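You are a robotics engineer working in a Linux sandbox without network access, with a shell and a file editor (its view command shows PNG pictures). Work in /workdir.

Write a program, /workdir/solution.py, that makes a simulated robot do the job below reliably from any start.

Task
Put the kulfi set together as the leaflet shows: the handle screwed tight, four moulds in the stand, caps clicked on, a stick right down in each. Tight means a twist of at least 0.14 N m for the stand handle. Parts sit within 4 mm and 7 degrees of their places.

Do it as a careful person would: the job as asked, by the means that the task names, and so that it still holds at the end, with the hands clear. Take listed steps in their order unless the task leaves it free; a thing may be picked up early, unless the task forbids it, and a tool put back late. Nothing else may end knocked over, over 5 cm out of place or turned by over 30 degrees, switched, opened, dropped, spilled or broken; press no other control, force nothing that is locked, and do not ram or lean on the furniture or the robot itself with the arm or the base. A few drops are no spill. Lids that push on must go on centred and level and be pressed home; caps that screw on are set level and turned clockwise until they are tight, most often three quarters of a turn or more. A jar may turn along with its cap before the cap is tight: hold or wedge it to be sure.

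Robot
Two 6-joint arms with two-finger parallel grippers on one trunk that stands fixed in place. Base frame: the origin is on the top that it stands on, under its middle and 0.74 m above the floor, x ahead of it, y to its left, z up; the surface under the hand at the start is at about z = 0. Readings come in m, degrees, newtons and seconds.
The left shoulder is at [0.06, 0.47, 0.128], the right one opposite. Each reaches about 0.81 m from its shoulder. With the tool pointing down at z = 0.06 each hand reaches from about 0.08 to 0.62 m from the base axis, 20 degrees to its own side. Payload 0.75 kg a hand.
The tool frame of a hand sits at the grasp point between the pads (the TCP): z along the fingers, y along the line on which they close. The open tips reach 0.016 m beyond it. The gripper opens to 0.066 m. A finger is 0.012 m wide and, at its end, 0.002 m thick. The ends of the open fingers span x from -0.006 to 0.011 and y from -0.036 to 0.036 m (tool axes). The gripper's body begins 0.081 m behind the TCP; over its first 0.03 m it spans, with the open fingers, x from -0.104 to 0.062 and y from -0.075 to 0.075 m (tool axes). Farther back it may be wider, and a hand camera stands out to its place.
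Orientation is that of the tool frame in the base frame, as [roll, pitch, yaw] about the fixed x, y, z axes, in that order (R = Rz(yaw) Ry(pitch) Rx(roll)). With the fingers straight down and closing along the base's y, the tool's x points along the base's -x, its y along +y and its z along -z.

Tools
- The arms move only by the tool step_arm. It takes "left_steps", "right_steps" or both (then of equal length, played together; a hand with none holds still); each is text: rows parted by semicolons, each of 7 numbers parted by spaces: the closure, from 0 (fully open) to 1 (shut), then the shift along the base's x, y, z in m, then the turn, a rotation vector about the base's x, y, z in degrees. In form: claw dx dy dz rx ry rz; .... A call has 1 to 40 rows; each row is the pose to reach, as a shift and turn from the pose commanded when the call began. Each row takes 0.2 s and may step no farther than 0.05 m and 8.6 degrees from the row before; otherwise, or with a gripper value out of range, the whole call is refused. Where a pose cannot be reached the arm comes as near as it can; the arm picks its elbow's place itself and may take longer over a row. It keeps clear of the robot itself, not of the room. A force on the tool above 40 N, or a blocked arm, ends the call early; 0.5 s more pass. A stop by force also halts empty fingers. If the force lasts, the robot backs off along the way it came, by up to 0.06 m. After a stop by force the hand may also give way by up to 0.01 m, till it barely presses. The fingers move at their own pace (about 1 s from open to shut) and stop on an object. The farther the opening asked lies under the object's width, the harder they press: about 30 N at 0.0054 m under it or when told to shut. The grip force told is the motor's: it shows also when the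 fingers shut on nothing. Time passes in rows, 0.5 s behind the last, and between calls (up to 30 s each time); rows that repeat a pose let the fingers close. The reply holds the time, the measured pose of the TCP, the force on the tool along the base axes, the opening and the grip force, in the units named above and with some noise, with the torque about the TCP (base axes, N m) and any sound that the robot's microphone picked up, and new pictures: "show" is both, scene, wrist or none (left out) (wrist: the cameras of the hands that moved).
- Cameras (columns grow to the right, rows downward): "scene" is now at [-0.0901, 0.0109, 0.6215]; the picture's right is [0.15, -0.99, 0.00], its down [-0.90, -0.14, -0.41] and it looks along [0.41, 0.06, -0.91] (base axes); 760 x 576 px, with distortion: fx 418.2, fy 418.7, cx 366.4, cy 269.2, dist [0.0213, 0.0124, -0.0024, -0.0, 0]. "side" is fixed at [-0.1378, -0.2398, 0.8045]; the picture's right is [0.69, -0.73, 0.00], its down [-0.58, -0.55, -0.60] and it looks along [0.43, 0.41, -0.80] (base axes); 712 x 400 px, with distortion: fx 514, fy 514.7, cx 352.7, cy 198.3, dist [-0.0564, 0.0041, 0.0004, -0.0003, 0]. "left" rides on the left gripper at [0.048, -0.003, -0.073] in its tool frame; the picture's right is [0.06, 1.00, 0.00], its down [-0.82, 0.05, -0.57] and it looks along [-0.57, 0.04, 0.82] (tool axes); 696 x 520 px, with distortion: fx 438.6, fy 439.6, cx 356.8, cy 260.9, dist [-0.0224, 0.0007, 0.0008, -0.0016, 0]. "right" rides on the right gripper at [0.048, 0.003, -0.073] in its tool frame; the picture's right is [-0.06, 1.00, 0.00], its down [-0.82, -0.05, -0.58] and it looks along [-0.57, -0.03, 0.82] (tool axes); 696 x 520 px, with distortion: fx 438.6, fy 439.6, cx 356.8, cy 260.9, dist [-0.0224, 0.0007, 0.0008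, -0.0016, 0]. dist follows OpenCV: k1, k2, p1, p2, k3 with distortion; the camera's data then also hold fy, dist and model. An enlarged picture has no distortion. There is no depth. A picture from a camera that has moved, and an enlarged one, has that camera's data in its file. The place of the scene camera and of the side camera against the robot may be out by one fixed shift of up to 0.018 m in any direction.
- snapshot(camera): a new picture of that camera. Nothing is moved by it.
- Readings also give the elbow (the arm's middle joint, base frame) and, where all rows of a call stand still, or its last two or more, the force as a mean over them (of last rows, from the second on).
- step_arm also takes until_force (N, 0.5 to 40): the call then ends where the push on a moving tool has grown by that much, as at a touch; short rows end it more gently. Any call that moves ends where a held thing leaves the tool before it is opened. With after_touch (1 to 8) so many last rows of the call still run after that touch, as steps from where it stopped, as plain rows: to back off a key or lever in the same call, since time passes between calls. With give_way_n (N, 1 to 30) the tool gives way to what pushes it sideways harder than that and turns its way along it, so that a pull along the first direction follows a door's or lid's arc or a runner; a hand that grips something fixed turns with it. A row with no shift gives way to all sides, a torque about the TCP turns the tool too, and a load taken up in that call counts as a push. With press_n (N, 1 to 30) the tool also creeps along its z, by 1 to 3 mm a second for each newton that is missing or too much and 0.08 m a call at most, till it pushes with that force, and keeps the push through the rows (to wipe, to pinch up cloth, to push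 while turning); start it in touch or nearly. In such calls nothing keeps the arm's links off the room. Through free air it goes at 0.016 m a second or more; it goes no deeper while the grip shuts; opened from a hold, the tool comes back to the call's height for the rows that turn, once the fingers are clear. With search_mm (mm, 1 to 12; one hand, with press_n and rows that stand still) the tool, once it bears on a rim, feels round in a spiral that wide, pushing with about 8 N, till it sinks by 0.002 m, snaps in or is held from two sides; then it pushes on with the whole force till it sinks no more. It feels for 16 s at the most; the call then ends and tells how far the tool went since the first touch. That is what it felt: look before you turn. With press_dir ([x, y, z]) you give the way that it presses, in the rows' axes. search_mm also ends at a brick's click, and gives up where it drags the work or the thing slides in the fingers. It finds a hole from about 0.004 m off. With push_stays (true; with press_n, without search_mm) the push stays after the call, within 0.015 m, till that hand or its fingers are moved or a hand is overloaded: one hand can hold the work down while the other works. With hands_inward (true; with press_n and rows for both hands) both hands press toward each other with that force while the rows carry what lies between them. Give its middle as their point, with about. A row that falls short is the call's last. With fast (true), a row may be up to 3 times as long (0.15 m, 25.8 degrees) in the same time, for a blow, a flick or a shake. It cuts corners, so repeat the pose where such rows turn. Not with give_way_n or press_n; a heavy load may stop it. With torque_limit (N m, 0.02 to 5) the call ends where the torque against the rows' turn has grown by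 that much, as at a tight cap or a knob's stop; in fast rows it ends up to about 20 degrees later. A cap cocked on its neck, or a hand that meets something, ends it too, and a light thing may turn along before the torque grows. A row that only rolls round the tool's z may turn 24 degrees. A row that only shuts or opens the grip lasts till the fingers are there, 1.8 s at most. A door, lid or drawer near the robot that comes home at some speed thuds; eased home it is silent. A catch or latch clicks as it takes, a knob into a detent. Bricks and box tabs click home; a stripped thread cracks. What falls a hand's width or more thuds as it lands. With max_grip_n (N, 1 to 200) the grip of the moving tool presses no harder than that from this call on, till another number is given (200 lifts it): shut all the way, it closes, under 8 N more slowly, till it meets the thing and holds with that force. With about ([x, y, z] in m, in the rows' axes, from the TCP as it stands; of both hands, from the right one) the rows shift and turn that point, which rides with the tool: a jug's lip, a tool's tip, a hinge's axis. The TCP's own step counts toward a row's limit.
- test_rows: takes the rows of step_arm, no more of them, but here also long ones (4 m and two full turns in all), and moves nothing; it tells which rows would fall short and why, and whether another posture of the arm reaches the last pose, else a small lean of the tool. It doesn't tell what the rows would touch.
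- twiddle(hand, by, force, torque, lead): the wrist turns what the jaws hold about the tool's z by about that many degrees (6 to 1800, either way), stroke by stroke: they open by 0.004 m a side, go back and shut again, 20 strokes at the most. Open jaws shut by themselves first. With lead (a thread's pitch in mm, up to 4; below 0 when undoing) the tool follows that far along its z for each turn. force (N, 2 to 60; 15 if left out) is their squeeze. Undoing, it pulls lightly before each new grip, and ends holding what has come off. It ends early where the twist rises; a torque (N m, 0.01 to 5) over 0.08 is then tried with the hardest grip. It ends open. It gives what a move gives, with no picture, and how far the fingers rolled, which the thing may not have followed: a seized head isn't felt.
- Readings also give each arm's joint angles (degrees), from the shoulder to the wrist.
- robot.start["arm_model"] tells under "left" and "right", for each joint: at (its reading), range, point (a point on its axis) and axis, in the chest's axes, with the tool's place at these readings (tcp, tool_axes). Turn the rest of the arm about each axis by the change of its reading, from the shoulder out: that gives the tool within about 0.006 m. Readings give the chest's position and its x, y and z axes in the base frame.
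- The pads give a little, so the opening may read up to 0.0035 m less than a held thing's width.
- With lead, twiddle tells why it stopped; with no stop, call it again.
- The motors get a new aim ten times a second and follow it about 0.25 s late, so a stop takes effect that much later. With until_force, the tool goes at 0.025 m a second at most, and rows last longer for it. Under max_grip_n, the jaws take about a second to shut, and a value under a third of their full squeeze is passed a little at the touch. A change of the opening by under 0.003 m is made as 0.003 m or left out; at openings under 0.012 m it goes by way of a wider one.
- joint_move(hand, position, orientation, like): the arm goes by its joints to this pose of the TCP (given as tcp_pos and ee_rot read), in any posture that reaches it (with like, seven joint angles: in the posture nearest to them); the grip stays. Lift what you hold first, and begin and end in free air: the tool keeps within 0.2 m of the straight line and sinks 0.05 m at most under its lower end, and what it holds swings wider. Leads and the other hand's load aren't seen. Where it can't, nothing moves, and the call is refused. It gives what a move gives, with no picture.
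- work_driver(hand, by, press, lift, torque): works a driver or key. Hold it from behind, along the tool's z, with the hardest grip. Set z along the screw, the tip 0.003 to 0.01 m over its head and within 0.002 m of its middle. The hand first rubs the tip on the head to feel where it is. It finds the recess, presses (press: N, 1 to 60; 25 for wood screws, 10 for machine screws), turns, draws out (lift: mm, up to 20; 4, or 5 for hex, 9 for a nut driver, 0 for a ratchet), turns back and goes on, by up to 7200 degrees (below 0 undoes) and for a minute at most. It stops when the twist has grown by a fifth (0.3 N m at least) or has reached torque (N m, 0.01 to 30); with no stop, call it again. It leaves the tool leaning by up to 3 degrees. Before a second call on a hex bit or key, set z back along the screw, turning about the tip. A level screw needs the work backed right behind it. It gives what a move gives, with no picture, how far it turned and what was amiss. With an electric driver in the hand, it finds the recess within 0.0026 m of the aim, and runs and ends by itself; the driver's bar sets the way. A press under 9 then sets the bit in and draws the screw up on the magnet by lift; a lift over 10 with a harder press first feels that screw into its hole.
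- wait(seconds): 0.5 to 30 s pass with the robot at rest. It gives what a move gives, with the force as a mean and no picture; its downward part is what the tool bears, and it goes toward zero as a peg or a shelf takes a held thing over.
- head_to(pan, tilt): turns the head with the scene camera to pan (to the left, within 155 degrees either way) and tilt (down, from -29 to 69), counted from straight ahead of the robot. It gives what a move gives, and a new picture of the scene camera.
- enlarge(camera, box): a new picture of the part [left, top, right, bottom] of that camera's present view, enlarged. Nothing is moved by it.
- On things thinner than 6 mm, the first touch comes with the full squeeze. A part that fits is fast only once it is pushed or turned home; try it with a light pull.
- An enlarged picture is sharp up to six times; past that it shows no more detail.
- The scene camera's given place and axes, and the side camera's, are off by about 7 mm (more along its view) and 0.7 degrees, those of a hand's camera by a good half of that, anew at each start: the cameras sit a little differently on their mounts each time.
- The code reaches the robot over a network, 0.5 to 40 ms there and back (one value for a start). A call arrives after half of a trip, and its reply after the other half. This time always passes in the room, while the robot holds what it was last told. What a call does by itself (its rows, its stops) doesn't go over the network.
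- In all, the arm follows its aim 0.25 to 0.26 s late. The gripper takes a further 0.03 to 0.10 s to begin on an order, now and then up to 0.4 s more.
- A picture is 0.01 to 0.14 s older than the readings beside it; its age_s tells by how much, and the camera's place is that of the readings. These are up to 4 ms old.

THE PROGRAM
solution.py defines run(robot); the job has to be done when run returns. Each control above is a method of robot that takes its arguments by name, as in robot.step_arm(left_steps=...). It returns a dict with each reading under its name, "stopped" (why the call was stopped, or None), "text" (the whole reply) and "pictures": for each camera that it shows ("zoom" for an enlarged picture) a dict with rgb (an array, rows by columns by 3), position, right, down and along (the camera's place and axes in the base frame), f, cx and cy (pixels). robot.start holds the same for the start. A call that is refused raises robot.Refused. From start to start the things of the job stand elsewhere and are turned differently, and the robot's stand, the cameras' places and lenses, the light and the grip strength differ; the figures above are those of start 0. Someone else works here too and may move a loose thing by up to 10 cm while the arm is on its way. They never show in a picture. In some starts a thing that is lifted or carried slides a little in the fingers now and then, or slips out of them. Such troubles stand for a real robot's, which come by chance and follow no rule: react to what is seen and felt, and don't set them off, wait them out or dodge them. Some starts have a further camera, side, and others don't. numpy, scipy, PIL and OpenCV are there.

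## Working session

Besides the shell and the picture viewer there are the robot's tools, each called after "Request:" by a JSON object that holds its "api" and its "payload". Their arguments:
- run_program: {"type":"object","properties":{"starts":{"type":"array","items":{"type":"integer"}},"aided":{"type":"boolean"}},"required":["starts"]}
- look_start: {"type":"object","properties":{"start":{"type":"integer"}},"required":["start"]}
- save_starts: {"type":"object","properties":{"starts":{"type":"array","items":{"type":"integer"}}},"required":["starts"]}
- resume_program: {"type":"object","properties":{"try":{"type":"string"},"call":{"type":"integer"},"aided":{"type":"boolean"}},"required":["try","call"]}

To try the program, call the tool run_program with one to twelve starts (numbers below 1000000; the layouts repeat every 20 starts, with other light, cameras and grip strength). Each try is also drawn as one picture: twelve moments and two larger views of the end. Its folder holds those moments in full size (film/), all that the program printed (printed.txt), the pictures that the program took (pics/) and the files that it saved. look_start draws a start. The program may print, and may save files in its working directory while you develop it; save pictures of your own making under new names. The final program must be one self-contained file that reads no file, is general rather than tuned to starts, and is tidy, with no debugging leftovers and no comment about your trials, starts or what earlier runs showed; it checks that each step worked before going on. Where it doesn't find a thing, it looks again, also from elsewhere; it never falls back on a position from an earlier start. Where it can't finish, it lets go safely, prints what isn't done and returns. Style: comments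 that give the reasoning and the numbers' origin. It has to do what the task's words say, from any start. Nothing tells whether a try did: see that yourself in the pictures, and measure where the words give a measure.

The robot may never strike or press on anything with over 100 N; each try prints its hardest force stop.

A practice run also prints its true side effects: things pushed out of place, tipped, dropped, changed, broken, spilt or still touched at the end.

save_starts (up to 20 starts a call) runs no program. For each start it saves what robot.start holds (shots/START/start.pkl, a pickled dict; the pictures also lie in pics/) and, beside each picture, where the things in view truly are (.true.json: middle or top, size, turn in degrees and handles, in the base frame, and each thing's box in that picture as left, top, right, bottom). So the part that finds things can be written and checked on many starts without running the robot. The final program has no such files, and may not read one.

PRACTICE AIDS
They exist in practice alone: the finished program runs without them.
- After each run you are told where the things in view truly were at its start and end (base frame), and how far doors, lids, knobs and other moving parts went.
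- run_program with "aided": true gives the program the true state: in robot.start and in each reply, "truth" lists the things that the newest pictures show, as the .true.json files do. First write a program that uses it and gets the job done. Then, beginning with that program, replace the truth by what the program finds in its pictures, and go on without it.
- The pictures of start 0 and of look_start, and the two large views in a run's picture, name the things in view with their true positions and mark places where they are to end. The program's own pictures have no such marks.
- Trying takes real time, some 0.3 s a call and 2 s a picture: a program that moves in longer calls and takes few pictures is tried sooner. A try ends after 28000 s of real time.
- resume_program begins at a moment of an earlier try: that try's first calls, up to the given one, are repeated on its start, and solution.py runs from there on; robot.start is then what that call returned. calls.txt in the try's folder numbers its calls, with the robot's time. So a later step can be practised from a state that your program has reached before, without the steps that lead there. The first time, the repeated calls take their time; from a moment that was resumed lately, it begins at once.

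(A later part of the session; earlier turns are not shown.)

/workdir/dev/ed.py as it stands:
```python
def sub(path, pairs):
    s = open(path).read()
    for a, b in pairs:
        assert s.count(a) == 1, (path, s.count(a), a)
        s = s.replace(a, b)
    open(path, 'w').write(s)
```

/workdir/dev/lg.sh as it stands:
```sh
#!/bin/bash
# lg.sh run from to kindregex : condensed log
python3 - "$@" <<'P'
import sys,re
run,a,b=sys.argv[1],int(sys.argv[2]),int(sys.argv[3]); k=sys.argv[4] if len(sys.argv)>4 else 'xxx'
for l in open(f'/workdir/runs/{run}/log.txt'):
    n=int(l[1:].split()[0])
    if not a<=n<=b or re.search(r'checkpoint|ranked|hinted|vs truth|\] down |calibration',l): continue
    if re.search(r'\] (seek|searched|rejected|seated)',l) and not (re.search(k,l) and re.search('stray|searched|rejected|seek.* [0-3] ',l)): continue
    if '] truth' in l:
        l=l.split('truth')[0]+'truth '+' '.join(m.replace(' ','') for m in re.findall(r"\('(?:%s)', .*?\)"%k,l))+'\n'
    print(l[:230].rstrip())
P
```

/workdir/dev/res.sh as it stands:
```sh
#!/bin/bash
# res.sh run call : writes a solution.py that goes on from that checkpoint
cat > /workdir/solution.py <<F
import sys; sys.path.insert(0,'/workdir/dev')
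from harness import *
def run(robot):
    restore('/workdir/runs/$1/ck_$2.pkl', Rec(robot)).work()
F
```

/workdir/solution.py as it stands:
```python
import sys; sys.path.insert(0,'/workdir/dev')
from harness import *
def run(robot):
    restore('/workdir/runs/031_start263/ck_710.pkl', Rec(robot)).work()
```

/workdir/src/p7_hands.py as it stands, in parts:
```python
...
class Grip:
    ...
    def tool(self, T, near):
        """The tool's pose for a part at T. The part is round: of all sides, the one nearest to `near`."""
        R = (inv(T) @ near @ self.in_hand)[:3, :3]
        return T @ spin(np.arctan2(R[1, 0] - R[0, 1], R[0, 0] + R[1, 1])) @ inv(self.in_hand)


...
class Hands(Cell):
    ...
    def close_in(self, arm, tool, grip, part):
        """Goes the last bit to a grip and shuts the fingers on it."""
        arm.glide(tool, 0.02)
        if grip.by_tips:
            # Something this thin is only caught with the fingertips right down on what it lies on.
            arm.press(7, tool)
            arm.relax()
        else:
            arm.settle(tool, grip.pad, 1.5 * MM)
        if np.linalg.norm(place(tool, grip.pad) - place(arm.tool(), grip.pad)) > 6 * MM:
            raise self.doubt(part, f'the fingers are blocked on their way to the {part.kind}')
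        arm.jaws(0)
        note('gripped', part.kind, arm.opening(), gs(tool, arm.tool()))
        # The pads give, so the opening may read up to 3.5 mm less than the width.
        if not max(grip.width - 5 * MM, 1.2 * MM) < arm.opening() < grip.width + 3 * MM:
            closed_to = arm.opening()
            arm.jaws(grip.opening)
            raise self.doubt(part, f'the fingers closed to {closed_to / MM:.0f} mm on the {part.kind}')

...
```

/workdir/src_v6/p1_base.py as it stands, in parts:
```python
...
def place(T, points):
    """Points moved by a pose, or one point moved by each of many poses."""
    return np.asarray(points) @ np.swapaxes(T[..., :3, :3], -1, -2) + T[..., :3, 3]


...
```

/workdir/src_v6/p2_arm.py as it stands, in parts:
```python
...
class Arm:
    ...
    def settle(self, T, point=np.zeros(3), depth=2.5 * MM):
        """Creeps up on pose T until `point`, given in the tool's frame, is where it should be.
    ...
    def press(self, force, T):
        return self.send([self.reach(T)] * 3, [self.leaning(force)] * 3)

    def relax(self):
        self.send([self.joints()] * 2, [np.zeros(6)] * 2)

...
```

```bash
cd /workdir; python - <<'E'
import sys; sys.path.insert(0,'/workdir/dev')
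from ed import sub
import glob
p=glob.glob('/workdir/src/p7*.py')[0]
sub(p, [("""            # Something this thin is only caught with the fingertips right down on what it lies on.
            arm.press(7, tool)
            arm.relax()
        else:
            arm.settle(tool, grip.pad, 1.5 * MM)
        if np.linalg.norm(place(tool, grip.pad) - place(arm.tool(), grip.pad)) > 6 * MM:
""","""            # Something this thin is only caught if the fingertips bear on what it lies on as they shut.
            arm.press(7, tool)
        else:
            arm.settle(tool, grip.pad, 1.5 * MM)
        if np.linalg.norm(place(tool, grip.pad) - place(arm.tool(), grip.pad)) > (8 if grip.by_tips else 6) * MM:
""")])
E
grep -E "PLAN stick.* (65|90) " runs/0{25,27,31}*/log.txt | cut -c1-170; bash dev/res.sh 031_start263 710
```

```text
runs/025_start135/log.txt:[733 1224s] PLAN stick 3.6 (218.7,134.1,2.1) z(-20.2,-53.6,0.01) left 65 2
runs/025_start139/log.txt:[669 1160s] PLAN stick 1.6 (270.4,-129.8,4.9) z(-20.5,-50.0,0.33) right 65 0
runs/025_start139/log.txt:[704 1225s] PLAN stick 2.8 (247.4,15.9,2.2) z(-28.2,49.8,0.00) left 65 3
runs/025_start139/log.txt:[840 1534s] PLAN stick 1.0 (300.9,27.4,39.7) z(-56.4,-9.7,0.03) right 90 2
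runs/025_start139/log.txt:[893 1644s] PLAN stick 1.0 (297.6,25.3,38.7) z(-56.5,-9.1,0.04) right 90 2
runs/025_start139/log.txt:[938 1762s] PLAN stick 1.0 (304.3,26.5,36.6) z(-56.5,-9.0,0.04) right 90 2
runs/025_start139/log.txt:[991 1882s] PLAN stick 2.4 (199.9,-140.8,7.8) z(-9.1,56.6,0.02) right 90 2
runs/025_start139/log.txt:[1044 1983s] PLAN stick 2.2 (181.2,134.3,2.2) z(27.4,-50.3,0.00) right 65 2
runs/025_start147/log.txt:[710 1188s] PLAN stick 2.7 (279.4,16.3,3.3) z(-56.1,-11.7,0.00) left 90 2
runs/025_start147/log.txt:[741 1244s] PLAN stick 12.3 (439.1,-69.0,4.1) z(-48.0,-31.3,0.01) right 65 1
runs/027_start139/log.txt:[738 1313s] PLAN stick 4.1 (310.4,-100.8,2.6) z(-55.2,15.0,0.06) left 90 1
runs/027_start139/log.txt:[796 1431s] PLAN stick 3.1 (311.1,-100.9,5.1) z(-55.1,15.1,0.07) left 90 1
runs/027_start139/log.txt:[828 1496s] PLAN stick 11.8 (171.6,-62.9,8.3) z(55.2,-15.0,-0.04) right 65 0
runs/027_start139/log.txt:[850 1540s] PLAN stick 10.0 (249.8,-271.3,5.1) z(57.1,-2.3,0.07) right 65 0
runs/027_start251/log.txt:[727 1222s] PLAN stick 5.5 (345.1,-241.0,4.0) z(-23.3,52.0,0.10) right 65 0
runs/027_start255/log.txt:[594 988s] PLAN stick 4.2 (311.4,69.2,66.6) z(-10.4,-48.1,-0.51) right 90 3
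runs/027_start255/log.txt:[700 1194s] PLAN stick 2.0 (295.2,32.5,6.7) z(-13.8,-55.4,0.09) left 90 1
runs/027_start255/log.txt:[737 1272s] PLAN stick 1.0 (295.6,33.2,4.5) z(-14.1,-55.2,0.10) right 65 0
runs/027_start255/log.txt:[773 1350s] PLAN stick 1.0 (295.8,32.8,5.8) z(-14.1,-55.3,0.09) right 65 0
runs/031_start263/log.txt:[679 1148s] PLAN stick 10.1 (354.1,-272.7,14.9) z(17.5,-54.2,-0.10) right 65 1
runs/031_start267/log.txt:[676 1208s] PLAN stick 26.3 (360.4,-27.9,2.5) z(57.0,-5.0,-0.04) right 90 (61.5,-33.7,2.5) z(49.6,28.6,0.00)
runs/031_start267/log.txt:[701 1259s] PLAN stick 9.8 (59.4,-37.0,4.7) z(49.5,28.8,-0.01) left 65 1
runs/031_start271/log.txt:[673 1117s] PLAN stick 9.6 (457.7,-286.8,5.6) z(-57.2,3.0,0.00) right 65 1
```

Request:
{"api": "resume_program", "payload": {"try": "031_start263", "call": 710, "aided": true}}

```text
start 263: the program ran to its end; ended at 1357 s after 86 calls; force stops 0; side effects: none; picture: runs/033_start263/film.png
truly, at the start (base frame, m): kulfi stand middle [0.301, 0.069, 0.032], turned -103.0 degrees; kulfi mould middle [0.246, 0.325, 0.03], turned -90.0 degrees; kulfi stick middle [0.215, -0.23, 0.072], turned -90.0 degrees; kulfi mould middle [0.246, 0.245, 0.03], turned -90.0 degrees; kulfi stick middle [0.259, -0.232, 0.072], turned -90.0 degrees; kulfi mould middle [0.374, 0.325, 0.03], turned -90.0 degrees; kulfi stick middle [0.303, -0.23, 0.072], turned -90.0 degrees; kulfi mould middle [0.374, 0.245, 0.03], turned -90.0 degrees; kulfi stick middle [0.35, -0.23, 0.072], turned -90.0 degrees; mould cap middle [0.217, -0.095, 0.015], turned -90.0 degrees; mould cap middle [0.279, -0.15, 0.015], turned -90.0 degrees; mould cap middle [0.341, -0.095, 0.015], turned -90.0 degrees; mould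 cap middle [0.403, -0.15, 0.015], turned -90.0 degrees; stand handle middle [0.408, -0.23, 0.065], turned -90.0 degrees; cap tray middle [0.31, -0.165, 0.018], turned -90.0 degrees; mould tray middle [0.31, 0.285, 0.013], turned -90.0 degrees
truly, at the end (base frame, m): kulfi stand middle [0.298, 0.078, 0.032], turned -133.0 degrees; kulfi mould middle [0.297, 0.128, 0.048], turned 157.0 degrees; kulfi stick middle [0.247, 0.076, 0.076], turned -178.0 degrees; kulfi mould middle [0.349, 0.08, 0.048], turned 147.0 degrees; kulfi stick middle [0.299, 0.027, 0.075], turned -94.0 degrees; kulfi mould middle [0.247, 0.077, 0.048], turned -103.0 degrees; kulfi stick middle [0.297, 0.129, 0.076], turned 108.0 degrees; kulfi mould middle [0.3, 0.028, 0.048], turned -52.0 degrees; kulfi stick middle [0.349, 0.079, 0.076], turned 171.0 degrees; mould cap middle [0.297, 0.128, 0.093], turned -144.0 degrees; mould cap middle [0.3, 0.028, 0.093], turned 29.0 degrees; mould cap middle [0.349, 0.08, 0.093], turned -173.0 degrees; mould cap middle [0.247, 0.077, 0.093], turned -36.0 degrees; stand handle middle [0.298, 0.078, 0.115], turned -163.0 degrees; mould tray middle [0.31, 0.285, 0.013], turned -90.0 degrees; roti cloth middle [0.156, 0.781, 0.013], its own corners [[0.08, 0.786, 0.001], [0.156, 0.828, 0.001], [0.282, 0.832, 0.001], [0.169, 0.73, 0.001]], 30% lying open
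```

```bash
cd /workdir; cat dev/drill.sh; cat dev/full.sh
```

```text
#!/bin/bash
cat > /workdir/solution.py <<G
import sys; sys.path.insert(0,'/workdir/dev')
from harness import *
def run(robot):
    job = Job(Rec(robot)); n = int(os.getcwd().split('start')[-1].split('/')[0])
    kind = ['handle', 'mould', 'cap', 'stick'][n % 4]
    drill(job, kind, 3, n, kind == 'handle')
    job.work()
G
#!/bin/bash
cat > /workdir/solution.py <<F
import sys; sys.path.insert(0,'/workdir/dev')
from harness import *
def run(robot):
    Job(Rec(robot)).work()
F
```

```bash
cd /workdir; bash dev/drill.sh; df -h /workdir | tail -1; du -sh runs
```

```text
/dev/vda        252G   41G   41G  50% /
39G	runs
```

Request:
{"api": "run_program", "payload": {"starts": [275,279,283,287,291,273,278,288], "aided": true}}

```text
start 275: the program ran to its end; ended at 1101 s after 645 calls; force stops 0; side effects: none; picture: runs/034_start275/film.png
truly, at the start (base frame, m): kulfi stand middle [0.3, 0.064, 0.032], turned -77.0 degrees; kulfi mould middle [0.246, 0.325, 0.03], turned -90.0 degrees; kulfi stick middle [0.215, -0.23, 0.072], turned -90.0 degrees; kulfi mould middle [0.246, 0.245, 0.03], turned -90.0 degrees; kulfi stick middle [0.259, -0.232, 0.072], turned -90.0 degrees; kulfi mould middle [0.374, 0.325, 0.03], turned -90.0 degrees; kulfi stick middle [0.303, -0.23, 0.072], turned -90.0 degrees; kulfi mould middle [0.374, 0.245, 0.03], turned -90.0 degrees; kulfi stick middle [0.35, -0.23, 0.072], turned -90.0 degrees; mould cap middle [0.217, -0.095, 0.015], turned -90.0 degrees; mould cap middle [0.279, -0.15, 0.015], turned -90.0 degrees; mould cap middle [0.341, -0.095, 0.015], turned -90.0 degrees; mould cap middle [0.403, -0.15, 0.015], turned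 -90.0 degrees; stand handle middle [0.408, -0.23, 0.065], turned -90.0 degrees; cap tray middle [0.31, -0.165, 0.018], turned -90.0 degrees; mould tray middle [0.31, 0.285, 0.013], turned -90.0 degrees
truly, at the end (base frame, m): kulfi stand middle [0.299, 0.066, 0.032], turned -93.0 degrees; kulfi mould middle [0.264, 0.105, 0.048], turned -94.0 degrees; kulfi stick middle [0.337, 0.1, 0.076], turned -109.0 degrees; kulfi mould middle [0.337, 0.1, 0.048], turned 155.0 degrees; kulfi stick middle [0.264, 0.104, 0.076], turned -166.0 degrees; kulfi mould middle [0.261, 0.033, 0.048], turned -112.0 degrees; kulfi stick middle [0.333, 0.027, 0.076], turned -105.0 degrees; kulfi mould middle [0.333, 0.028, 0.048], turned -16.0 degrees; kulfi stick middle [0.261, 0.033, 0.076], turned -81.0 degrees; mould cap middle [0.337, 0.1, 0.093], turned -163.0 degrees; mould cap middle [0.261, 0.033, 0.093], turned -11.0 degrees; mould cap middle [0.264, 0.105, 0.093], turned -64.0 degrees; mould cap middle [0.333, 0.028, 0.093], turned 47.0 degrees; stand handle middle [0.299, 0.066, 0.115], turned 168.0 degrees; mould tray middle [0.31, 0.285, 0.013], turned -90.0 degrees; roti cloth middle [0.156, 0.781, 0.013], its own corners [[0.08, 0.786, 0.001], [0.156, 0.828, 0.001], [0.282, 0.832, 0.001], [0.169, 0.73, 0.001]], 30% lying open
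Looking again: drill.

start 279: the program ran to its end; ended at 1211 s after 708 calls; force stops 0; side effects: none; picture: runs/034_start279/film.png
truly, at the start (base frame, m): kulfi stand middle [0.302, 0.073, 0.032], turned -94.0 degrees; kulfi mould middle [0.246, 0.325, 0.03], turned -90.0 degrees; kulfi stick middle [0.215, -0.23, 0.072], turned -90.0 degrees; kulfi mould middle [0.246, 0.245, 0.03], turned -90.0 degrees; kulfi stick middle [0.26, -0.232, 0.072], turned -90.0 degrees; kulfi mould middle [0.374, 0.325, 0.03], turned -90.0 degrees; kulfi stick middle [0.303, -0.23, 0.072], turned -90.0 degrees; kulfi mould middle [0.374, 0.245, 0.03], turned -90.0 degrees; kulfi stick middle [0.35, -0.23, 0.072], turned -90.0 degrees; mould cap middle [0.217, -0.095, 0.015], turned -90.0 degrees; mould cap middle [0.279, -0.15, 0.015], turned -90.0 degrees; mould cap middle [0.341, -0.095, 0.015], turned -90.0 degrees; mould cap middle [0.403, -0.15, 0.015], turned -90.0 degrees; stand handle middle [0.408, -0.23, 0.065], turned -90.0 degrees; cap tray middle [0.31, -0.165, 0.018], turned -90.0 degrees; mould tray middle [0.31, 0.285, 0.013], turned -90.0 degrees
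truly, at the end (base frame, m): kulfi stand middle [0.295, 0.077, 0.032], turned -111.0 degrees; kulfi mould middle [0.342, 0.098, 0.048], turned 159.0 degrees; kulfi stick middle [0.342, 0.098, 0.076], turned -89.0 degrees; kulfi mould middle [0.275, 0.124, 0.048], turned 159.0 degrees; kulfi stick middle [0.275, 0.123, 0.076], turned -174.0 degrees; kulfi mould middle [0.247, 0.056, 0.048], turned -110.0 degrees; kulfi stick middle [0.248, 0.055, 0.076], turned -87.0 degrees; kulfi mould middle [0.317, 0.03, 0.048], turned -2.0 degrees; kulfi stick middle [0.316, 0.03, 0.076], turned -49.0 degrees; mould cap middle [0.275, 0.124, 0.093], turned -135.0 degrees; mould cap middle [0.342, 0.098, 0.093], turned -138.0 degrees; mould cap middle [0.247, 0.056, 0.093], turned -160.0 degrees; mould cap middle [0.317, 0.03, 0.093], turned 29.0 degrees; stand handle middle [0.295, 0.077, 0.115], turned 45.0 degrees; mould tray middle [0.31, 0.285, 0.013], turned -90.0 degrees; roti cloth middle [0.156, 0.781, 0.013], its own corners [[0.08, 0.786, 0.001], [0.156, 0.828, 0.001], [0.282, 0.832, 0.001], [0.169, 0.731, 0.001]], 30% lying open
Looking again: drill.
Looking again: drill.
Looking again: drill.

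start 283: the program ran to its end; ended at 1034 s after 548 calls; force stops 0; side effects: kulfi mould0 is still touched; picture: runs/034_start283/film.png
truly, at the start (base frame, m): kulfi stand middle [0.301, 0.069, 0.032], turned -103.0 degrees; kulfi mould middle [0.246, 0.325, 0.03], turned -90.0 degrees; kulfi stick middle [0.215, -0.23, 0.072], turned -90.0 degrees; kulfi mould middle [0.246, 0.245, 0.03], turned -90.0 degrees; kulfi stick middle [0.26, -0.232, 0.072], turned -90.0 degrees; kulfi mould middle [0.374, 0.325, 0.03], turned -90.0 degrees; kulfi stick middle [0.303, -0.23, 0.072], turned -90.0 degrees; kulfi mould middle [0.374, 0.245, 0.03], turned -90.0 degrees; kulfi stick middle [0.35, -0.23, 0.072], turned -90.0 degrees; mould cap middle [0.217, -0.095, 0.015], turned -90.0 degrees; mould cap middle [0.279, -0.15, 0.015], turned -90.0 degrees; mould cap middle [0.341, -0.095, 0.015], turned -90.0 degrees; mould cap middle [0.403, -0.15, 0.015], turned -90.0 degrees; stand handle middle [0.408, -0.23, 0.065], turned -90.0 degrees; cap tray middle [0.31, -0.165, 0.018], turned -90.0 degrees; kulfi leaflet middle [0.574, -0.088, 0.133], turned -91.0 degrees
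truly, at the end (base frame, m): kulfi stand middle [0.384, 0.007, 0.032], turned -143.0 degrees; kulfi mould middle [0.371, 0.059, 0.152], turned -178.0 degrees; kulfi stick middle [0.212, -0.239, 0.072], turned -94.0 degrees; kulfi mould middle [0.248, 0.243, 0.029], turned -90.0 degrees; kulfi stick middle [0.256, -0.243, 0.072], turned -93.0 degrees; kulfi mould middle [0.334, 0.015, 0.048], turned 58.0 degrees; kulfi stick middle [0.302, -0.245, 0.072], turned -93.0 degrees; kulfi mould middle [0.374, 0.244, 0.03], turned -89.0 degrees; kulfi stick middle [0.347, -0.247, 0.072], turned -93.0 degrees; mould cap middle [0.222, -0.104, 0.015], turned -93.0 degrees; mould cap middle [0.281, -0.162, 0.015], turned -93.0 degrees; mould cap middle [0.345, -0.11, 0.015], turned -93.0 degrees; mould cap middle [0.405, -0.168, 0.015], turned -93.0 degrees; stand handle middle [0.384, 0.007, 0.115], turned 151.0 degrees; kulfi leaflet middle [0.574, -0.088, 0.133], turned -91.0 degrees; mould tray middle [0.309, 0.281, 0.013], turned -90.0 degrees
Looking again: the stand is not where it was.
Looking again: the left arm cannot reach [0.338 0.062 0.178].
Looking again: the fingers closed to 0 mm on the stand.
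Looking again: the fingers closed to 0 mm on the stand.
Looking again: the fingers closed to 0 mm on the stand.
Looking again: the mould cannot be made out in the fingers.
Looking again: the left arm was stopped: stopped in row 4 (left hand): the held thing left the tool; the commanded pose is now the measured one.
Looking again: the left arm was stopped: stopped in row 5 (left hand): the held thing left the tool; the commanded pose is now the measured one.
Looking again: the left arm was stopped: stopped in row 5 (left hand): the held thing left the tool; the commanded pose is now the measured one.
Looking again: the left arm finds no free way.
Looking again: the left arm finds no free way.
Looking again: the left arm finds no free way.
Looking again: the left arm finds no free way.
Looking again: the left arm finds no free way.
Looking again: the left arm finds no free way.
Looking again: the left arm finds no free way.
Looking again: the left arm finds no free way.
Looking again: the left arm finds no free way.
Looking again: the left arm finds no free way.
Stopping here: the left arm finds no free way.
Not done: 3 x mould, 4 x cap, 4 x stick

start 287: the program ran to its end; ended at 1226 s after 721 calls; force stops 0; side effects: none; picture: runs/034_start287/film.png
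truly, at the start (base frame, m): kulfi stand middle [0.366, 0.058, 0.032], turned -99.0 degrees; kulfi mould middle [0.296, 0.325, 0.03], turned -90.0 degrees; kulfi stick middle [0.265, -0.23, 0.072], turned -90.0 degrees; kulfi mould middle [0.296, 0.245, 0.03], turned -90.0 degrees; kulfi stick middle [0.31, -0.232, 0.072], turned -90.0 degrees; kulfi mould middle [0.424, 0.325, 0.03], turned -90.0 degrees; kulfi stick middle [0.353, -0.23, 0.072], turned -90.0 degrees; kulfi mould middle [0.424, 0.245, 0.03], turned -90.0 degrees; kulfi stick middle [0.4, -0.23, 0.072], turned -90.0 degrees; mould cap middle [0.267, -0.095, 0.015], turned -90.0 degrees; mould cap middle [0.329, -0.15, 0.015], turned -90.0 degrees; mould cap middle [0.391, -0.095, 0.015], turned -90.0 degrees; mould cap middle [0.453, -0.15, 0.015], turned -90.0 degrees; stand handle middle [0.458, -0.23, 0.065], turned -90.0 degrees; cap tray middle [0.36, -0.165, 0.018], turned -90.0 degrees; mould tray middle [0.36, 0.285, 0.013], turned -90.0 degrees
truly, at the end (base frame, m): kulfi stand middle [0.361, 0.06, 0.032], turned -121.0 degrees; kulfi mould middle [0.311, 0.048, 0.048], turned -105.0 degrees; kulfi stick middle [0.411, 0.073, 0.076], turned 101.0 degrees; kulfi mould middle [0.35, 0.11, 0.048], turned 158.0 degrees; kulfi stick middle [0.35, 0.11, 0.076], turned -141.0 degrees; kulfi mould middle [0.411, 0.073, 0.048], turned 148.0 degrees; kulfi stick middle [0.311, 0.048, 0.076], turned -131.0 degrees; kulfi mould middle [0.372, 0.01, 0.048], turned 22.0 degrees; kulfi stick middle [0.373, 0.01, 0.076], turned -82.0 degrees; mould cap middle [0.311, 0.048, 0.093], turned 159.0 degrees; mould cap middle [0.372, 0.01, 0.093], turned 19.0 degrees; mould cap middle [0.35, 0.11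, 0.093], turned 168.0 degrees; mould cap middle [0.411, 0.073, 0.093], turned -171.0 degrees; stand handle middle [0.361, 0.06, 0.115], turned -26.0 degrees; mould tray middle [0.36, 0.285, 0.013], turned -90.0 degrees; roti cloth middle [0.206, 0.781, 0.013], its own corners [[0.13, 0.786, 0.001], [0.206, 0.828, 0.001], [0.332, 0.832, 0.001], [0.219, 0.731, 0.001]], 30% lying open
Looking again: the mould sits askew.
Looking again: drill.
Looking again: drill.
Looking again: drill.

start 291: the program ran to its end; ended at 1540 s after 919 calls; force stops 0; side effects: none; picture: runs/034_start291/film.png
truly, at the start (base frame, m): kulfi stand middle [0.36, -0.056, 0.032], turned -90.0 degrees; kulfi mould middle [0.292, 0.217, 0.03], turned -95.0 degrees; kulfi stick middle [0.265, -0.33, 0.072], turned -90.0 degrees; kulfi mould middle [0.285, 0.137, 0.03], turned -95.0 degrees; kulfi stick middle [0.31, -0.332, 0.072], turned -90.0 degrees; kulfi mould middle [0.42, 0.206, 0.03], turned -95.0 degrees; kulfi stick middle [0.353, -0.33, 0.072], turned -90.0 degrees; kulfi mould middle [0.412, 0.126, 0.03], turned -95.0 degrees; kulfi stick middle [0.4, -0.33, 0.072], turned -90.0 degrees; mould cap middle [0.267, -0.195, 0.015], turned -90.0 degrees; mould cap middle [0.329, -0.25, 0.015], turned -90.0 degrees; mould cap middle [0.391, -0.195, 0.015], turned -90.0 degrees; mould cap middle [0.453, -0.25, 0.015], turned -90.0 degrees; stand handle middle [0.458, -0.33, 0.065], turned -90.0 degrees; mould tray middle [0.352, 0.171, 0.013], turned -95.0 degrees; cap tray middle [0.36, -0.265, 0.018], turned -90.0 degrees
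truly, at the end (base frame, m): kulfi stand middle [0.358, -0.052, 0.032], turned -119.0 degrees; kulfi mould middle [0.309, -0.066, 0.048], turned -127.0 degrees; kulfi stick middle [0.309, -0.067, 0.076], turned -38.0 degrees; kulfi mould middle [0.343, -0.003, 0.048], turned -108.0 degrees; kulfi stick middle [0.372, -0.101, 0.075], turned -78.0 degrees; kulfi mould middle [0.407, -0.037, 0.048], turned 161.0 degrees; kulfi stick middle [0.408, -0.038, 0.076], turned 141.0 degrees; kulfi mould middle [0.372, -0.1, 0.048], turned 24.0 degrees; kulfi stick middle [0.116, -0.003, 0.002], turned 60.0 degrees; mould cap middle [0.407, -0.037, 0.093], turned -99.0 degrees; mould cap middle [0.343, -0.003, 0.093], turned -68.0 degrees; mould cap middle [0.309, -0.066, 0.093], turned 160.0 degrees; mould cap middle [0.372, -0.1, 0.093], turned 43.0 degrees; stand handle middle [0.358, -0.052, 0.115], turned -172.0 degrees; roti cloth middle [0.206, 0.681, 0.013], its own corners [[0.13, 0.686, 0.001], [0.206, 0.728, 0.001], [0.332, 0.732, 0.001], [0.219, 0.631, 0.001]], 30% lying open; cap tray middle [0.361, -0.267, 0.018], turned -90.0 degrees
Looking again: drill.
Looking again: drill.
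Looking again: drill.
Looking again: the stand is not where it was.
Looking again: the stand is not where it was.
Looking again: the stand is not where it was.
Looking again: the stand is not where it was.
Looking again: the stand is not where it was.
Looking again: the stand is not where it was.
Looking again: the stand is not where it was.
Looking again: the stand is not where it was.
Looking again: the stand is not where it was.
Looking again: the stand is not where it was.
Looking again: the stand is not where it was.
Not done: 1 x stick

start 273: the program ran to its end; ended at 1335 s after 756 calls; force stops 0; side effects: none; picture: runs/034_start273/film.png
truly, at the start (base frame, m): kulfi stand middle [0.251, 0.028, 0.032], turned -80.0 degrees; kulfi mould middle [0.184, 0.273, 0.03], turned -84.0 degrees; kulfi stick middle [0.167, -0.291, 0.072], turned -87.0 degrees; kulfi mould middle [0.193, 0.193, 0.03], turned -84.0 degrees; kulfi stick middle [0.211, -0.289, 0.072], turned -87.0 degrees; kulfi mould middle [0.312, 0.286, 0.03], turned -84.0 degrees; kulfi stick middle [0.254, -0.285, 0.072], turned -87.0 degrees; kulfi mould middle [0.32, 0.207, 0.03], turned -84.0 degrees; kulfi stick middle [0.301, -0.282, 0.072], turned -87.0 degrees; mould cap middle [0.16, -0.156, 0.015], turned -87.0 degrees; mould cap middle [0.226, -0.207, 0.015], turned -87.0 degrees; mould cap middle [0.284, -0.148, 0.015], turned -87.0 degrees; mould cap middle [0.349, -0.199, 0.015], turned -87.0 degrees; stand handle middle [0.359, -0.279, 0.065], turned -87.0 degrees; cap tray middle [0.257, -0.22, 0.018], turned -87.0 degrees; kulfi leaflet middle [0.518, -0.113, 0.133], turned -91.0 degrees
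truly, at the end (base frame, m): kulfi stand middle [0.248, 0.031, 0.032], turned -109.0 degrees; kulfi mould middle [0.203, 0.009, 0.048], turned 64.0 degrees; kulfi stick middle [0.225, 0.077, 0.076], turned -129.0 degrees; kulfi mould middle [0.27, -0.014, 0.048], turned -14.0 degrees; kulfi stick middle [0.294, 0.052, 0.076], turned -101.0 degrees; kulfi mould middle [0.224, 0.077, 0.048], turned -109.0 degrees; kulfi stick middle [0.202, 0.009, 0.076], turned -106.0 degrees; kulfi mould middle [0.294, 0.053, 0.048], turned 155.0 degrees; kulfi stick middle [0.27, -0.015, 0.076], turned -72.0 degrees; mould cap middle [0.294, 0.053, 0.093], turned -95.0 degrees; mould cap middle [0.203, 0.009, 0.093], turned -16.0 degrees; mould cap middle [0.224, 0.077, 0.093], turned -15.0 degrees; mould cap middle [0.27, -0.014, 0.093], turned 75.0 degrees; stand handle middle [0.248, 0.031, 0.115], turned -104.0 degrees; roti cloth middle [0.106, 0.731, 0.013], its own corners [[0.03, 0.736, 0.001], [0.106, 0.778, 0.001], [0.232, 0.782, 0.001], [0.119, 0.68, 0.001]], 30% lying open; cap tray middle [0.257, -0.221, 0.018], turned -87.0 degrees
Looking again: drill.
Looking again: drill.
Looking again: the left arm was stopped: stopped in row 1 (left hand): the held thing left the tool; the commanded pose is now the measured one.
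Looking again: the cap is not where it was.

start 278: the program ran to its end; ended at 1652 s after 916 calls; force stops 0; side effects: none; picture: runs/034_start278/film.png
truly, at the start (base frame, m): kulfi stand middle [0.351, 0.016, 0.032], turned -95.0 degrees; kulfi mould middle [0.296, 0.275, 0.03], turned -90.0 degrees; kulfi stick middle [0.265, -0.28, 0.072], turned -90.0 degrees; kulfi mould middle [0.296, 0.195, 0.03], turned -90.0 degrees; kulfi stick middle [0.309, -0.282, 0.072], turned -90.0 degrees; kulfi mould middle [0.424, 0.275, 0.03], turned -90.0 degrees; kulfi stick middle [0.353, -0.28, 0.072], turned -90.0 degrees; kulfi mould middle [0.424, 0.195, 0.03], turned -90.0 degrees; kulfi stick middle [0.4, -0.28, 0.072], turned -90.0 degrees; mould cap middle [0.267, -0.145, 0.015], turned -90.0 degrees; mould cap middle [0.329, -0.2, 0.015], turned -90.0 degrees; mould cap middle [0.391, -0.145, 0.015], turned -90.0 degrees; mould cap middle [0.453, -0.2, 0.015], turned -90.0 degrees; stand handle middle [0.458, -0.28, 0.065], turned -90.0 degrees; mould tray middle [0.36, 0.235, 0.013], turned -90.0 degrees; cap tray middle [0.36, -0.215, 0.018], turned -90.0 degrees
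truly, at the end (base frame, m): kulfi stand middle [0.295, 0.038, 0.032], turned -107.0 degrees; kulfi mould middle [0.273, 0.084, 0.048], turned -102.0 degrees; kulfi stick middle [0.341, 0.06, 0.076], turned -87.0 degrees; kulfi mould middle [0.25, 0.014, 0.048], turned -120.0 degrees; kulfi stick middle [0.272, 0.083, 0.075], turned -156.0 degrees; kulfi mould middle [0.34, 0.061, 0.048], turned -175.0 degrees; kulfi stick middle [0.25, 0.014, 0.076], turned -85.0 degrees; kulfi mould middle [0.32, -0.008, 0.048], turned 25.0 degrees; kulfi stick middle [0.319, -0.009, 0.076], turned -77.0 degrees; mould cap middle [0.25, 0.014, 0.093], turned 162.0 degrees; mould cap middle [0.273, 0.084, 0.093], turned -81.0 degrees; mould cap middle [0.34, 0.061, 0.093], turned 165.0 degrees; mould cap middle [0.32, -0.008, 0.093], turned 42.0 degrees; stand handle middle [0.295, 0.038, 0.115], turned -72.0 degrees; roti cloth middle [0.206, 0.731, 0.013], its own corners [[0.13, 0.736, 0.001], [0.206, 0.778, 0.001], [0.332, 0.782, 0.001], [0.219, 0.68, 0.001]], 30% lying open; cap tray middle [0.36, -0.215, 0.018], turned -90.0 degrees
Looking again: the left hand does not see the stand.
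Looking again: drill.
Looking again: drill.
Looking again: drill.
Looking again: the cap lies badly in the fingers.
Looking again: the cap is not where it was.
Looking again: the cap is not where it was.

start 288: the program ran to its end; ended at 1391 s after 797 calls; force stops 0; side effects: none; picture: runs/034_start288/film.png
truly, at the start (base frame, m): kulfi stand middle [0.26, 0.037, 0.032], turned -90.0 degrees; kulfi mould middle [0.196, 0.275, 0.03], turned -90.0 degrees; kulfi stick middle [0.159, -0.291, 0.072], turned -86.0 degrees; kulfi mould middle [0.196, 0.195, 0.03], turned -90.0 degrees; kulfi stick middle [0.203, -0.289, 0.072], turned -85.0 degrees; kulfi mould middle [0.324, 0.275, 0.03], turned -90.0 degrees; kulfi stick middle [0.246, -0.284, 0.072], turned -86.0 degrees; kulfi mould middle [0.324, 0.195, 0.03], turned -90.0 degrees; kulfi stick middle [0.293, -0.28, 0.072], turned -86.0 degrees; mould cap middle [0.15, -0.156, 0.015], turned -86.0 degrees; mould cap middle [0.216, -0.206, 0.015], turned -86.0 degrees; mould cap middle [0.274, -0.146, 0.015], turned -86.0 degrees; mould cap middle [0.34, -0.196, 0.015], turned -86.0 degrees; stand handle middle [0.351, -0.275, 0.065], turned -86.0 degrees; kulfi leaflet middle [0.513, -0.124, 0.133], turned -91.0 degrees; cap tray middle [0.248, -0.218, 0.018], turned -86.0 degrees
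truly, at the end (base frame, m): kulfi stand middle [0.259, 0.042, 0.032], turned -111.0 degrees; kulfi mould middle [0.238, 0.089, 0.048], turned -102.0 degrees; kulfi stick middle [0.238, 0.089, 0.076], turned -117.0 degrees; kulfi mould middle [0.212, 0.022, 0.048], turned -131.0 degrees; kulfi stick middle [0.307, 0.062, 0.076], turned 58.0 degrees; kulfi mould middle [0.306, 0.063, 0.048], turned 138.0 degrees; kulfi stick middle [0.213, 0.021, 0.076], turned -103.0 degrees; kulfi mould middle [0.279, -0.004, 0.048], turned 36.0 degrees; kulfi stick middle [0.28, -0.005, 0.076], turned -71.0 degrees; mould cap middle [0.306, 0.063, 0.093], turned -88.0 degrees; mould cap middle [0.238, 0.089, 0.093], turned -119.0 degrees; mould cap middle [0.279, -0.004, 0.093], turned -114.0 degrees; mould cap middle [0.212, 0.022, 0.093], turned -18.0 degrees; stand handle middle [0.259, 0.042, 0.115], turned -96.0 degrees; roti cloth middle [0.106, 0.731, 0.013], its own corners [[0.03, 0.736, 0.001], [0.106, 0.778, 0.001], [0.232, 0.782, 0.001], [0.119, 0.68, 0.001]], 30% lying open; cap tray middle [0.248, -0.217, 0.018], turned -86.0 degrees
Looking again: drill.
Looking again: drill.
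Looking again: drill.
```

```bash
cd /workdir; du -sh runs/0{0,1}* 2>/dev/null | sort -h | tail -5; rm -rf runs/00* runs/01* runs/02[0-3]*; df -h /workdir | tail -1; bash dev/lg.sh 034_start283 60 420 "stand|mould" | cut -c1-260 | head -130
```

```text
115M	runs/005_start33
116M	runs/005_start8
119M	runs/005_start48
815M	runs/019_start2
816M	runs/019_start0
/dev/vda        252G   33G   49G  41% /
[67 127s] PLAN handle 7.0 (412.5,-228.4,3.8) z(-0.3,-0.1,1.00) right 45 (120.0,60.0,0.0) z(0.0,0.0,1.00)
[70 162s] sight handle 0.81 [-0.8 -1.  -0.3]mm [-0.3  0.2 -0. ]deg
[72 164s] sight handle 0.79 [ 0.1 -0.2  0.2]mm [ 0.1 -0.   0. ]deg
[77 170s] gripped handle 0.0268 [-0.4 -0.8  0.4]mm [ 0.5 -0.   0.3]deg
[79 172s] in hand handle 0.82 [-0.6 -0.5  0.8]mm [ 0.1 -0.3 -0.1]deg 0.0268
[81 177s] in hand handle 0.8 [-0.1 -0.   0.1]mm [ 0.  -0.1 -0. ]deg 0.0268
[87 184s] landed [3.1 0.2 1.8]mm [-0.  -1.3  0.3]deg
[90 187s] sight handle 0.8 [ 1.  -1.2 -1.7]mm [-0.2  1.  -0.1]deg
[90 187s] PLAN handle 0.7 (126.8,58.9,0.1) z(-0.2,0.2,1.00) left 0 0
[95 204s] sight handle 0.76 [-1.1  0.8  0.1]mm [0.3 0.  0. ]deg
[97 205s] sight handle 0.76 [ 0.2 -0.1 -0.2]mm [-0.  -0.1 -0. ]deg
[100 210s] gripped handle 0.026 [ 0.3  0.2 -0. ]mm [-0.1 -0.   0.3]deg
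[102 211s] in hand handle 0.57 [-0.5 -2.6 -1. ]mm [ 1.  -0.5 -0. ]deg 0.0259
[104 221s] in hand handle 0.58 [ 0.1 -0.3  0.1]mm [-0.5  0.1 -0. ]deg 0.0259
[105 221s] sight stand 0.8 [ 0.8  0.5 -0.4]mm [ 0.2 -0.5  0.4]deg
[109 230s] landed [ 2.2 -1.9  6.5]mm [-0.9 -0.7 -0.1]deg
[112 234s] sight handle 0.68 [-4.1  3.7 -0.4]mm [1.1 0.6 0.1]deg
[112 234s] placed [-0.6 -0.   6. ]mm [  0.2   0.1 -82. ]deg
[115 238s] sight handle 0.74 [-1.8 -0.6  4. ]mm [ 0.1 -0.1 -0. ]deg
[117 239s] sight handle 0.75 [-0.   0.4  1. ]mm [-0.   0.  -0.1]deg
[122 249s] sight stand 0.79 [-1.1 -0.8 -0.5]mm [-0.1 -0.2 89.6]deg
[126 255s] gripped handle 0.0262 [-2.3 -1.3  0.5]mm [ 0.2 -0.  -0.4]deg
[138 270s] stroke 0 0.11 [0.   0.04 0.08 0.04 0.07 0.03 0.03 0.04 0.03 0.01 0.05 0.07] (304.0,70.3,-0.5) z(-0.2,-0.1,1.00)
[143 282s] sight stand 0.8 [ 5.5 -0.8 -0.3]mm [ 0.2 -0.1 -1.4]deg
[146 286s] gripped handle 0.0262 [-0.9  0.9  0.2]mm [0.2 0.7 0. ]deg
[158 302s] stroke 1 0.09 [0.09 0.1  0.06 0.05 0.04 0.07 0.04 0.04 0.05 0.05 0.05 0.07] (309.4,69.5,-0.3) z(-0.1,-0.2,1.00)
[163 314s] sight stand 0.8 [ 6.3 -3.2 -0.3]mm [ 0.1 -0.2  0.2]deg
[172 324s] gripped handle 0.0263 [-1.  -1.   1.1]mm [-0.8  1.4  0.1]deg
[184 340s] stroke 2 0.13 [ 0.06 -0.02  0.04  0.03  0.    0.01 -0.03  0.03  0.03  0.    0.01  0.01] (315.7,66.2,-0.3) z(-0.2,-0.1,1.00)
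[189 352s] sight stand 0.78 [ 8.3 -2.3 -0.4]mm [-0.1 -0.2 88.8]deg
[194 358s] gripped handle 0.026 [-3.6 -1.4 -0.5]mm [ 0.3  0.3 -0.7]deg
[206 373s] stroke 3 0.15 [ 0.   -0.01 -0.01  0.    0.01  0.   -0.04  0.01 -0.03 -0.03  0.01 -0.03] (324.0,63.9,-0.4) z(-0.2,-0.0,1.00)
[211 385s] sight stand 0.68 [10.9 -8.4 -0.3]mm [-0.  -0.1 85.1]deg
[216 391s] gripped handle 0.0264 [-1.1 -0.4  0.7]mm [-0.2  0.5 -0.2]deg
[228 407s] stroke 4 0.15 [ 0.01 -0.01 -0.05 -0.01 -0.03  0.    0.03 -0.04 -0.02  0.03  0.16 -0.02] (335.0,55.5,-0.3) z(-0.1,-0.1,1.00)
[233 420s] sight stand 0.34 [-22.5 -17.8  -1.1]mm [ 0.4 -0.3 15.3]deg
[233 420s] TROUBLE the stand is not where it was
[234 420s] truth ('stand',[368,23,32],0,-112.0) ('mould',[246,325,30],90,-90.0) ('mould',[246,245,30],90,-90.0) ('mould',[374,325,30],90,-90.0) ('mould',[374,245,30],90,-90.0)
[234 420s] TROUBLE the left arm cannot reach [0.338 0.062 0.178]
[235 420s] truth ('stand',[368,23,32],0,-112.0) ('mould',[246,325,30],90,-90.0) ('mould',[246,245,30],90,-90.0) ('mould',[374,325,30],90,-90.0) ('mould',[374,245,30],90,-90.0)
[247 444s] watch stand 0.78 [-0.3 -0.1 -0. ]mm [ 0.  -0.   0.1]deg
[251 452s] gripped stand 0.0 [2.1 1.7 4.1]mm [-0.2  0.1 -0.2]deg
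[252 454s] TROUBLE the fingers closed to 0 mm on the stand
[253 454s] truth ('stand',[366,14,32],0,-106.0) ('mould',[246,325,30],90,-90.0) ('mould',[246,245,30],90,-90.0) ('mould',[374,325,30],90,-90.0) ('mould',[374,245,30],90,-90.0)
[266 477s] watch stand 0.73 [-0.2 -0.2  0. ]mm [-0.  0.  0.]deg
[268 483s] gripped stand 0.0437 [2.  0.7 0.8]mm [-0.1 -0.2 -0. ]deg
[273 490s] watch stand 0.74 [-0.5  1.1 -0. ]mm [-0.   0.   0.1]deg
[278 509s] watch stand 0.78 [-0.1  0.1 -0. ]mm [ 0. -0. -0.]deg
[281 516s] gripped stand 0.0434 [ 1.1  0.8 -2.3]mm [ 0.1  0.2 -0. ]deg
[286 522s] watch stand 0.79 [ 2.8 -5.4 -0. ]mm [ 0.   0.  -2.1]deg
[289 527s] watch stand 0.79 [ 0.1  0.  -0. ]mm [-0.  -0.  -0.1]deg
[293 535s] gripped stand 0.0 [-1.8  1.4 -1.7]mm [ 0.1 -0.6 -0.1]deg
[294 537s] TROUBLE the fingers closed to 0 mm on the stand
[295 537s] truth ('stand',[356,34,32],0,-99.0) ('mould',[246,325,30],90,-90.0) ('mould',[246,245,30],90,-90.0) ('mould',[374,325,30],90,-90.0) ('mould',[374,245,30],90,-90.0)
[308 564s] watch stand 0.79 [-0.3 -0.1 -0. ]mm [ 0. -0. -0.]deg
[313 574s] gripped stand 0.0 [2.5 3.4 3.5]mm [ 0.2  0.4 -0.1]deg
[314 576s] TROUBLE the fingers closed to 0 mm on the stand
[315 576s] truth ('stand',[350,26,32],0,-103.0) ('mould',[246,325,30],90,-90.0) ('mould',[246,245,30],90,-90.0) ('mould',[374,325,30],90,-90.0) ('mould',[374,245,30],90,-90.0)
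[328 599s] watch stand 0.73 [-0.3 -0.2  0. ]mm [-0. -0.  0.]deg
[331 606s] gripped stand 0.0436 [ 0.  -0.1  0.3]mm [ 0.1  0.  -0. ]deg
[336 612s] watch stand 0.74 [-0.5  1.  -0. ]mm [-0.   0.   0.5]deg
[341 628s] sight handle 0.71 [-0.2 -1.8 -2.4]mm [ 0.1 -0.1 -0. ]deg
[343 630s] sight handle 0.72 [ 0.2  0.2 -1. ]mm [ 0.1  0.  -0. ]deg
[348 639s] sight stand 0.79 [-0.  -0.5 -0.3]mm [ 0.1 -0.1 -0. ]deg
[351 644s] gripped handle 0.0262 [-2.3 -1.7 -2. ]mm [ 0.  -0.1 -0.5]deg
[353 646s] stroke 0 0.11 [0.3 0.3] (357.0,52.3,-0.3) z(-0.1,-0.1,1.00)
[356 648s] sight stand 0.78 [ 7.9 -0.9  0.1]mm [ 0.2 -0.  48.8]deg
[366 657s] PLAN mould 2.4 (205.2,246.4,29.0) z(57.3,0.2,0.00) left 75 0
[369 671s] sight mould 0.78 [-0.4 -1.1  1.3]mm [ 0.  -0.2  0. ]deg
[371 672s] sight mould 0.75 [ 0.  -0.1 -0.3]mm [-0.   0.   0.1]deg
[374 677s] gripped mould 0.0328 [-1.4 -0.3 -0.2]mm [ 0.  -0.1 -0.7]deg
[376 679s] in hand mould 0.4 [-21.6  -2.3  25.2]mm [ -0.7 -28.5  -1.2]deg 0.0314
[379 688s] TROUBLE the mould cannot be made out in the fingers
[380 688s] truth ('stand',[362,51,32],0,-144.0) ('mould',[245,324,30],90,-89.0) ('mould',[248,241,30],90,-90.0) ('mould',[373,325,30],90,-89.0) ('mould',[374,245,30],90,-89.0)
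[389 693s] PLAN mould 2.5 (332.5,326.0,29.3) z(57.3,1.3,0.00) left 75 0
[392 704s] sight mould 0.81 [-0.1 -1.6  1.1]mm [ 0.  -0.1 -0. ]deg
[394 706s] sight mould 0.79 [0.  0.1 0.3]mm [-0.   0.1 -0. ]deg
[397 710s] gripped mould 0.0336 [-0.6 -0.4 -1.4]mm [ 0.   0.2 -0.2]deg
[399 712s] in hand mould 0.51 [ 2.2 -2.1  2.2]mm [-0.5 -5.8 -0.2]deg 0.0317
[401 723s] in hand mould 0.56 [-0.9  0.1  2.4]mm [-0.2 -3.3  0.2]deg 0.0316
[402 723s] watch stand 0.76 [-0.3 -0.1  0. ]mm [ 0. -0. -0.]deg
[407 734s] TROUBLE the left arm was stopped: stopped in row 4 (left hand): the held thing left the tool; the commanded pose is now the measured one
[408 734s] truth ('stand',[368,48,32],0,-142.0) ('mould',[245,324,30],90,-89.0) ('mould',[248,244,29],90,-90.0) ('mould',[323,52,63],32,-84.0) ('mould',[373,244,30],90,-89.0)
[419 747s] seek mould (300.1,57.6,12.9) z(24.0,-2.4,0.91) None stray
```

View /workdir/runs/034_start283/film.png

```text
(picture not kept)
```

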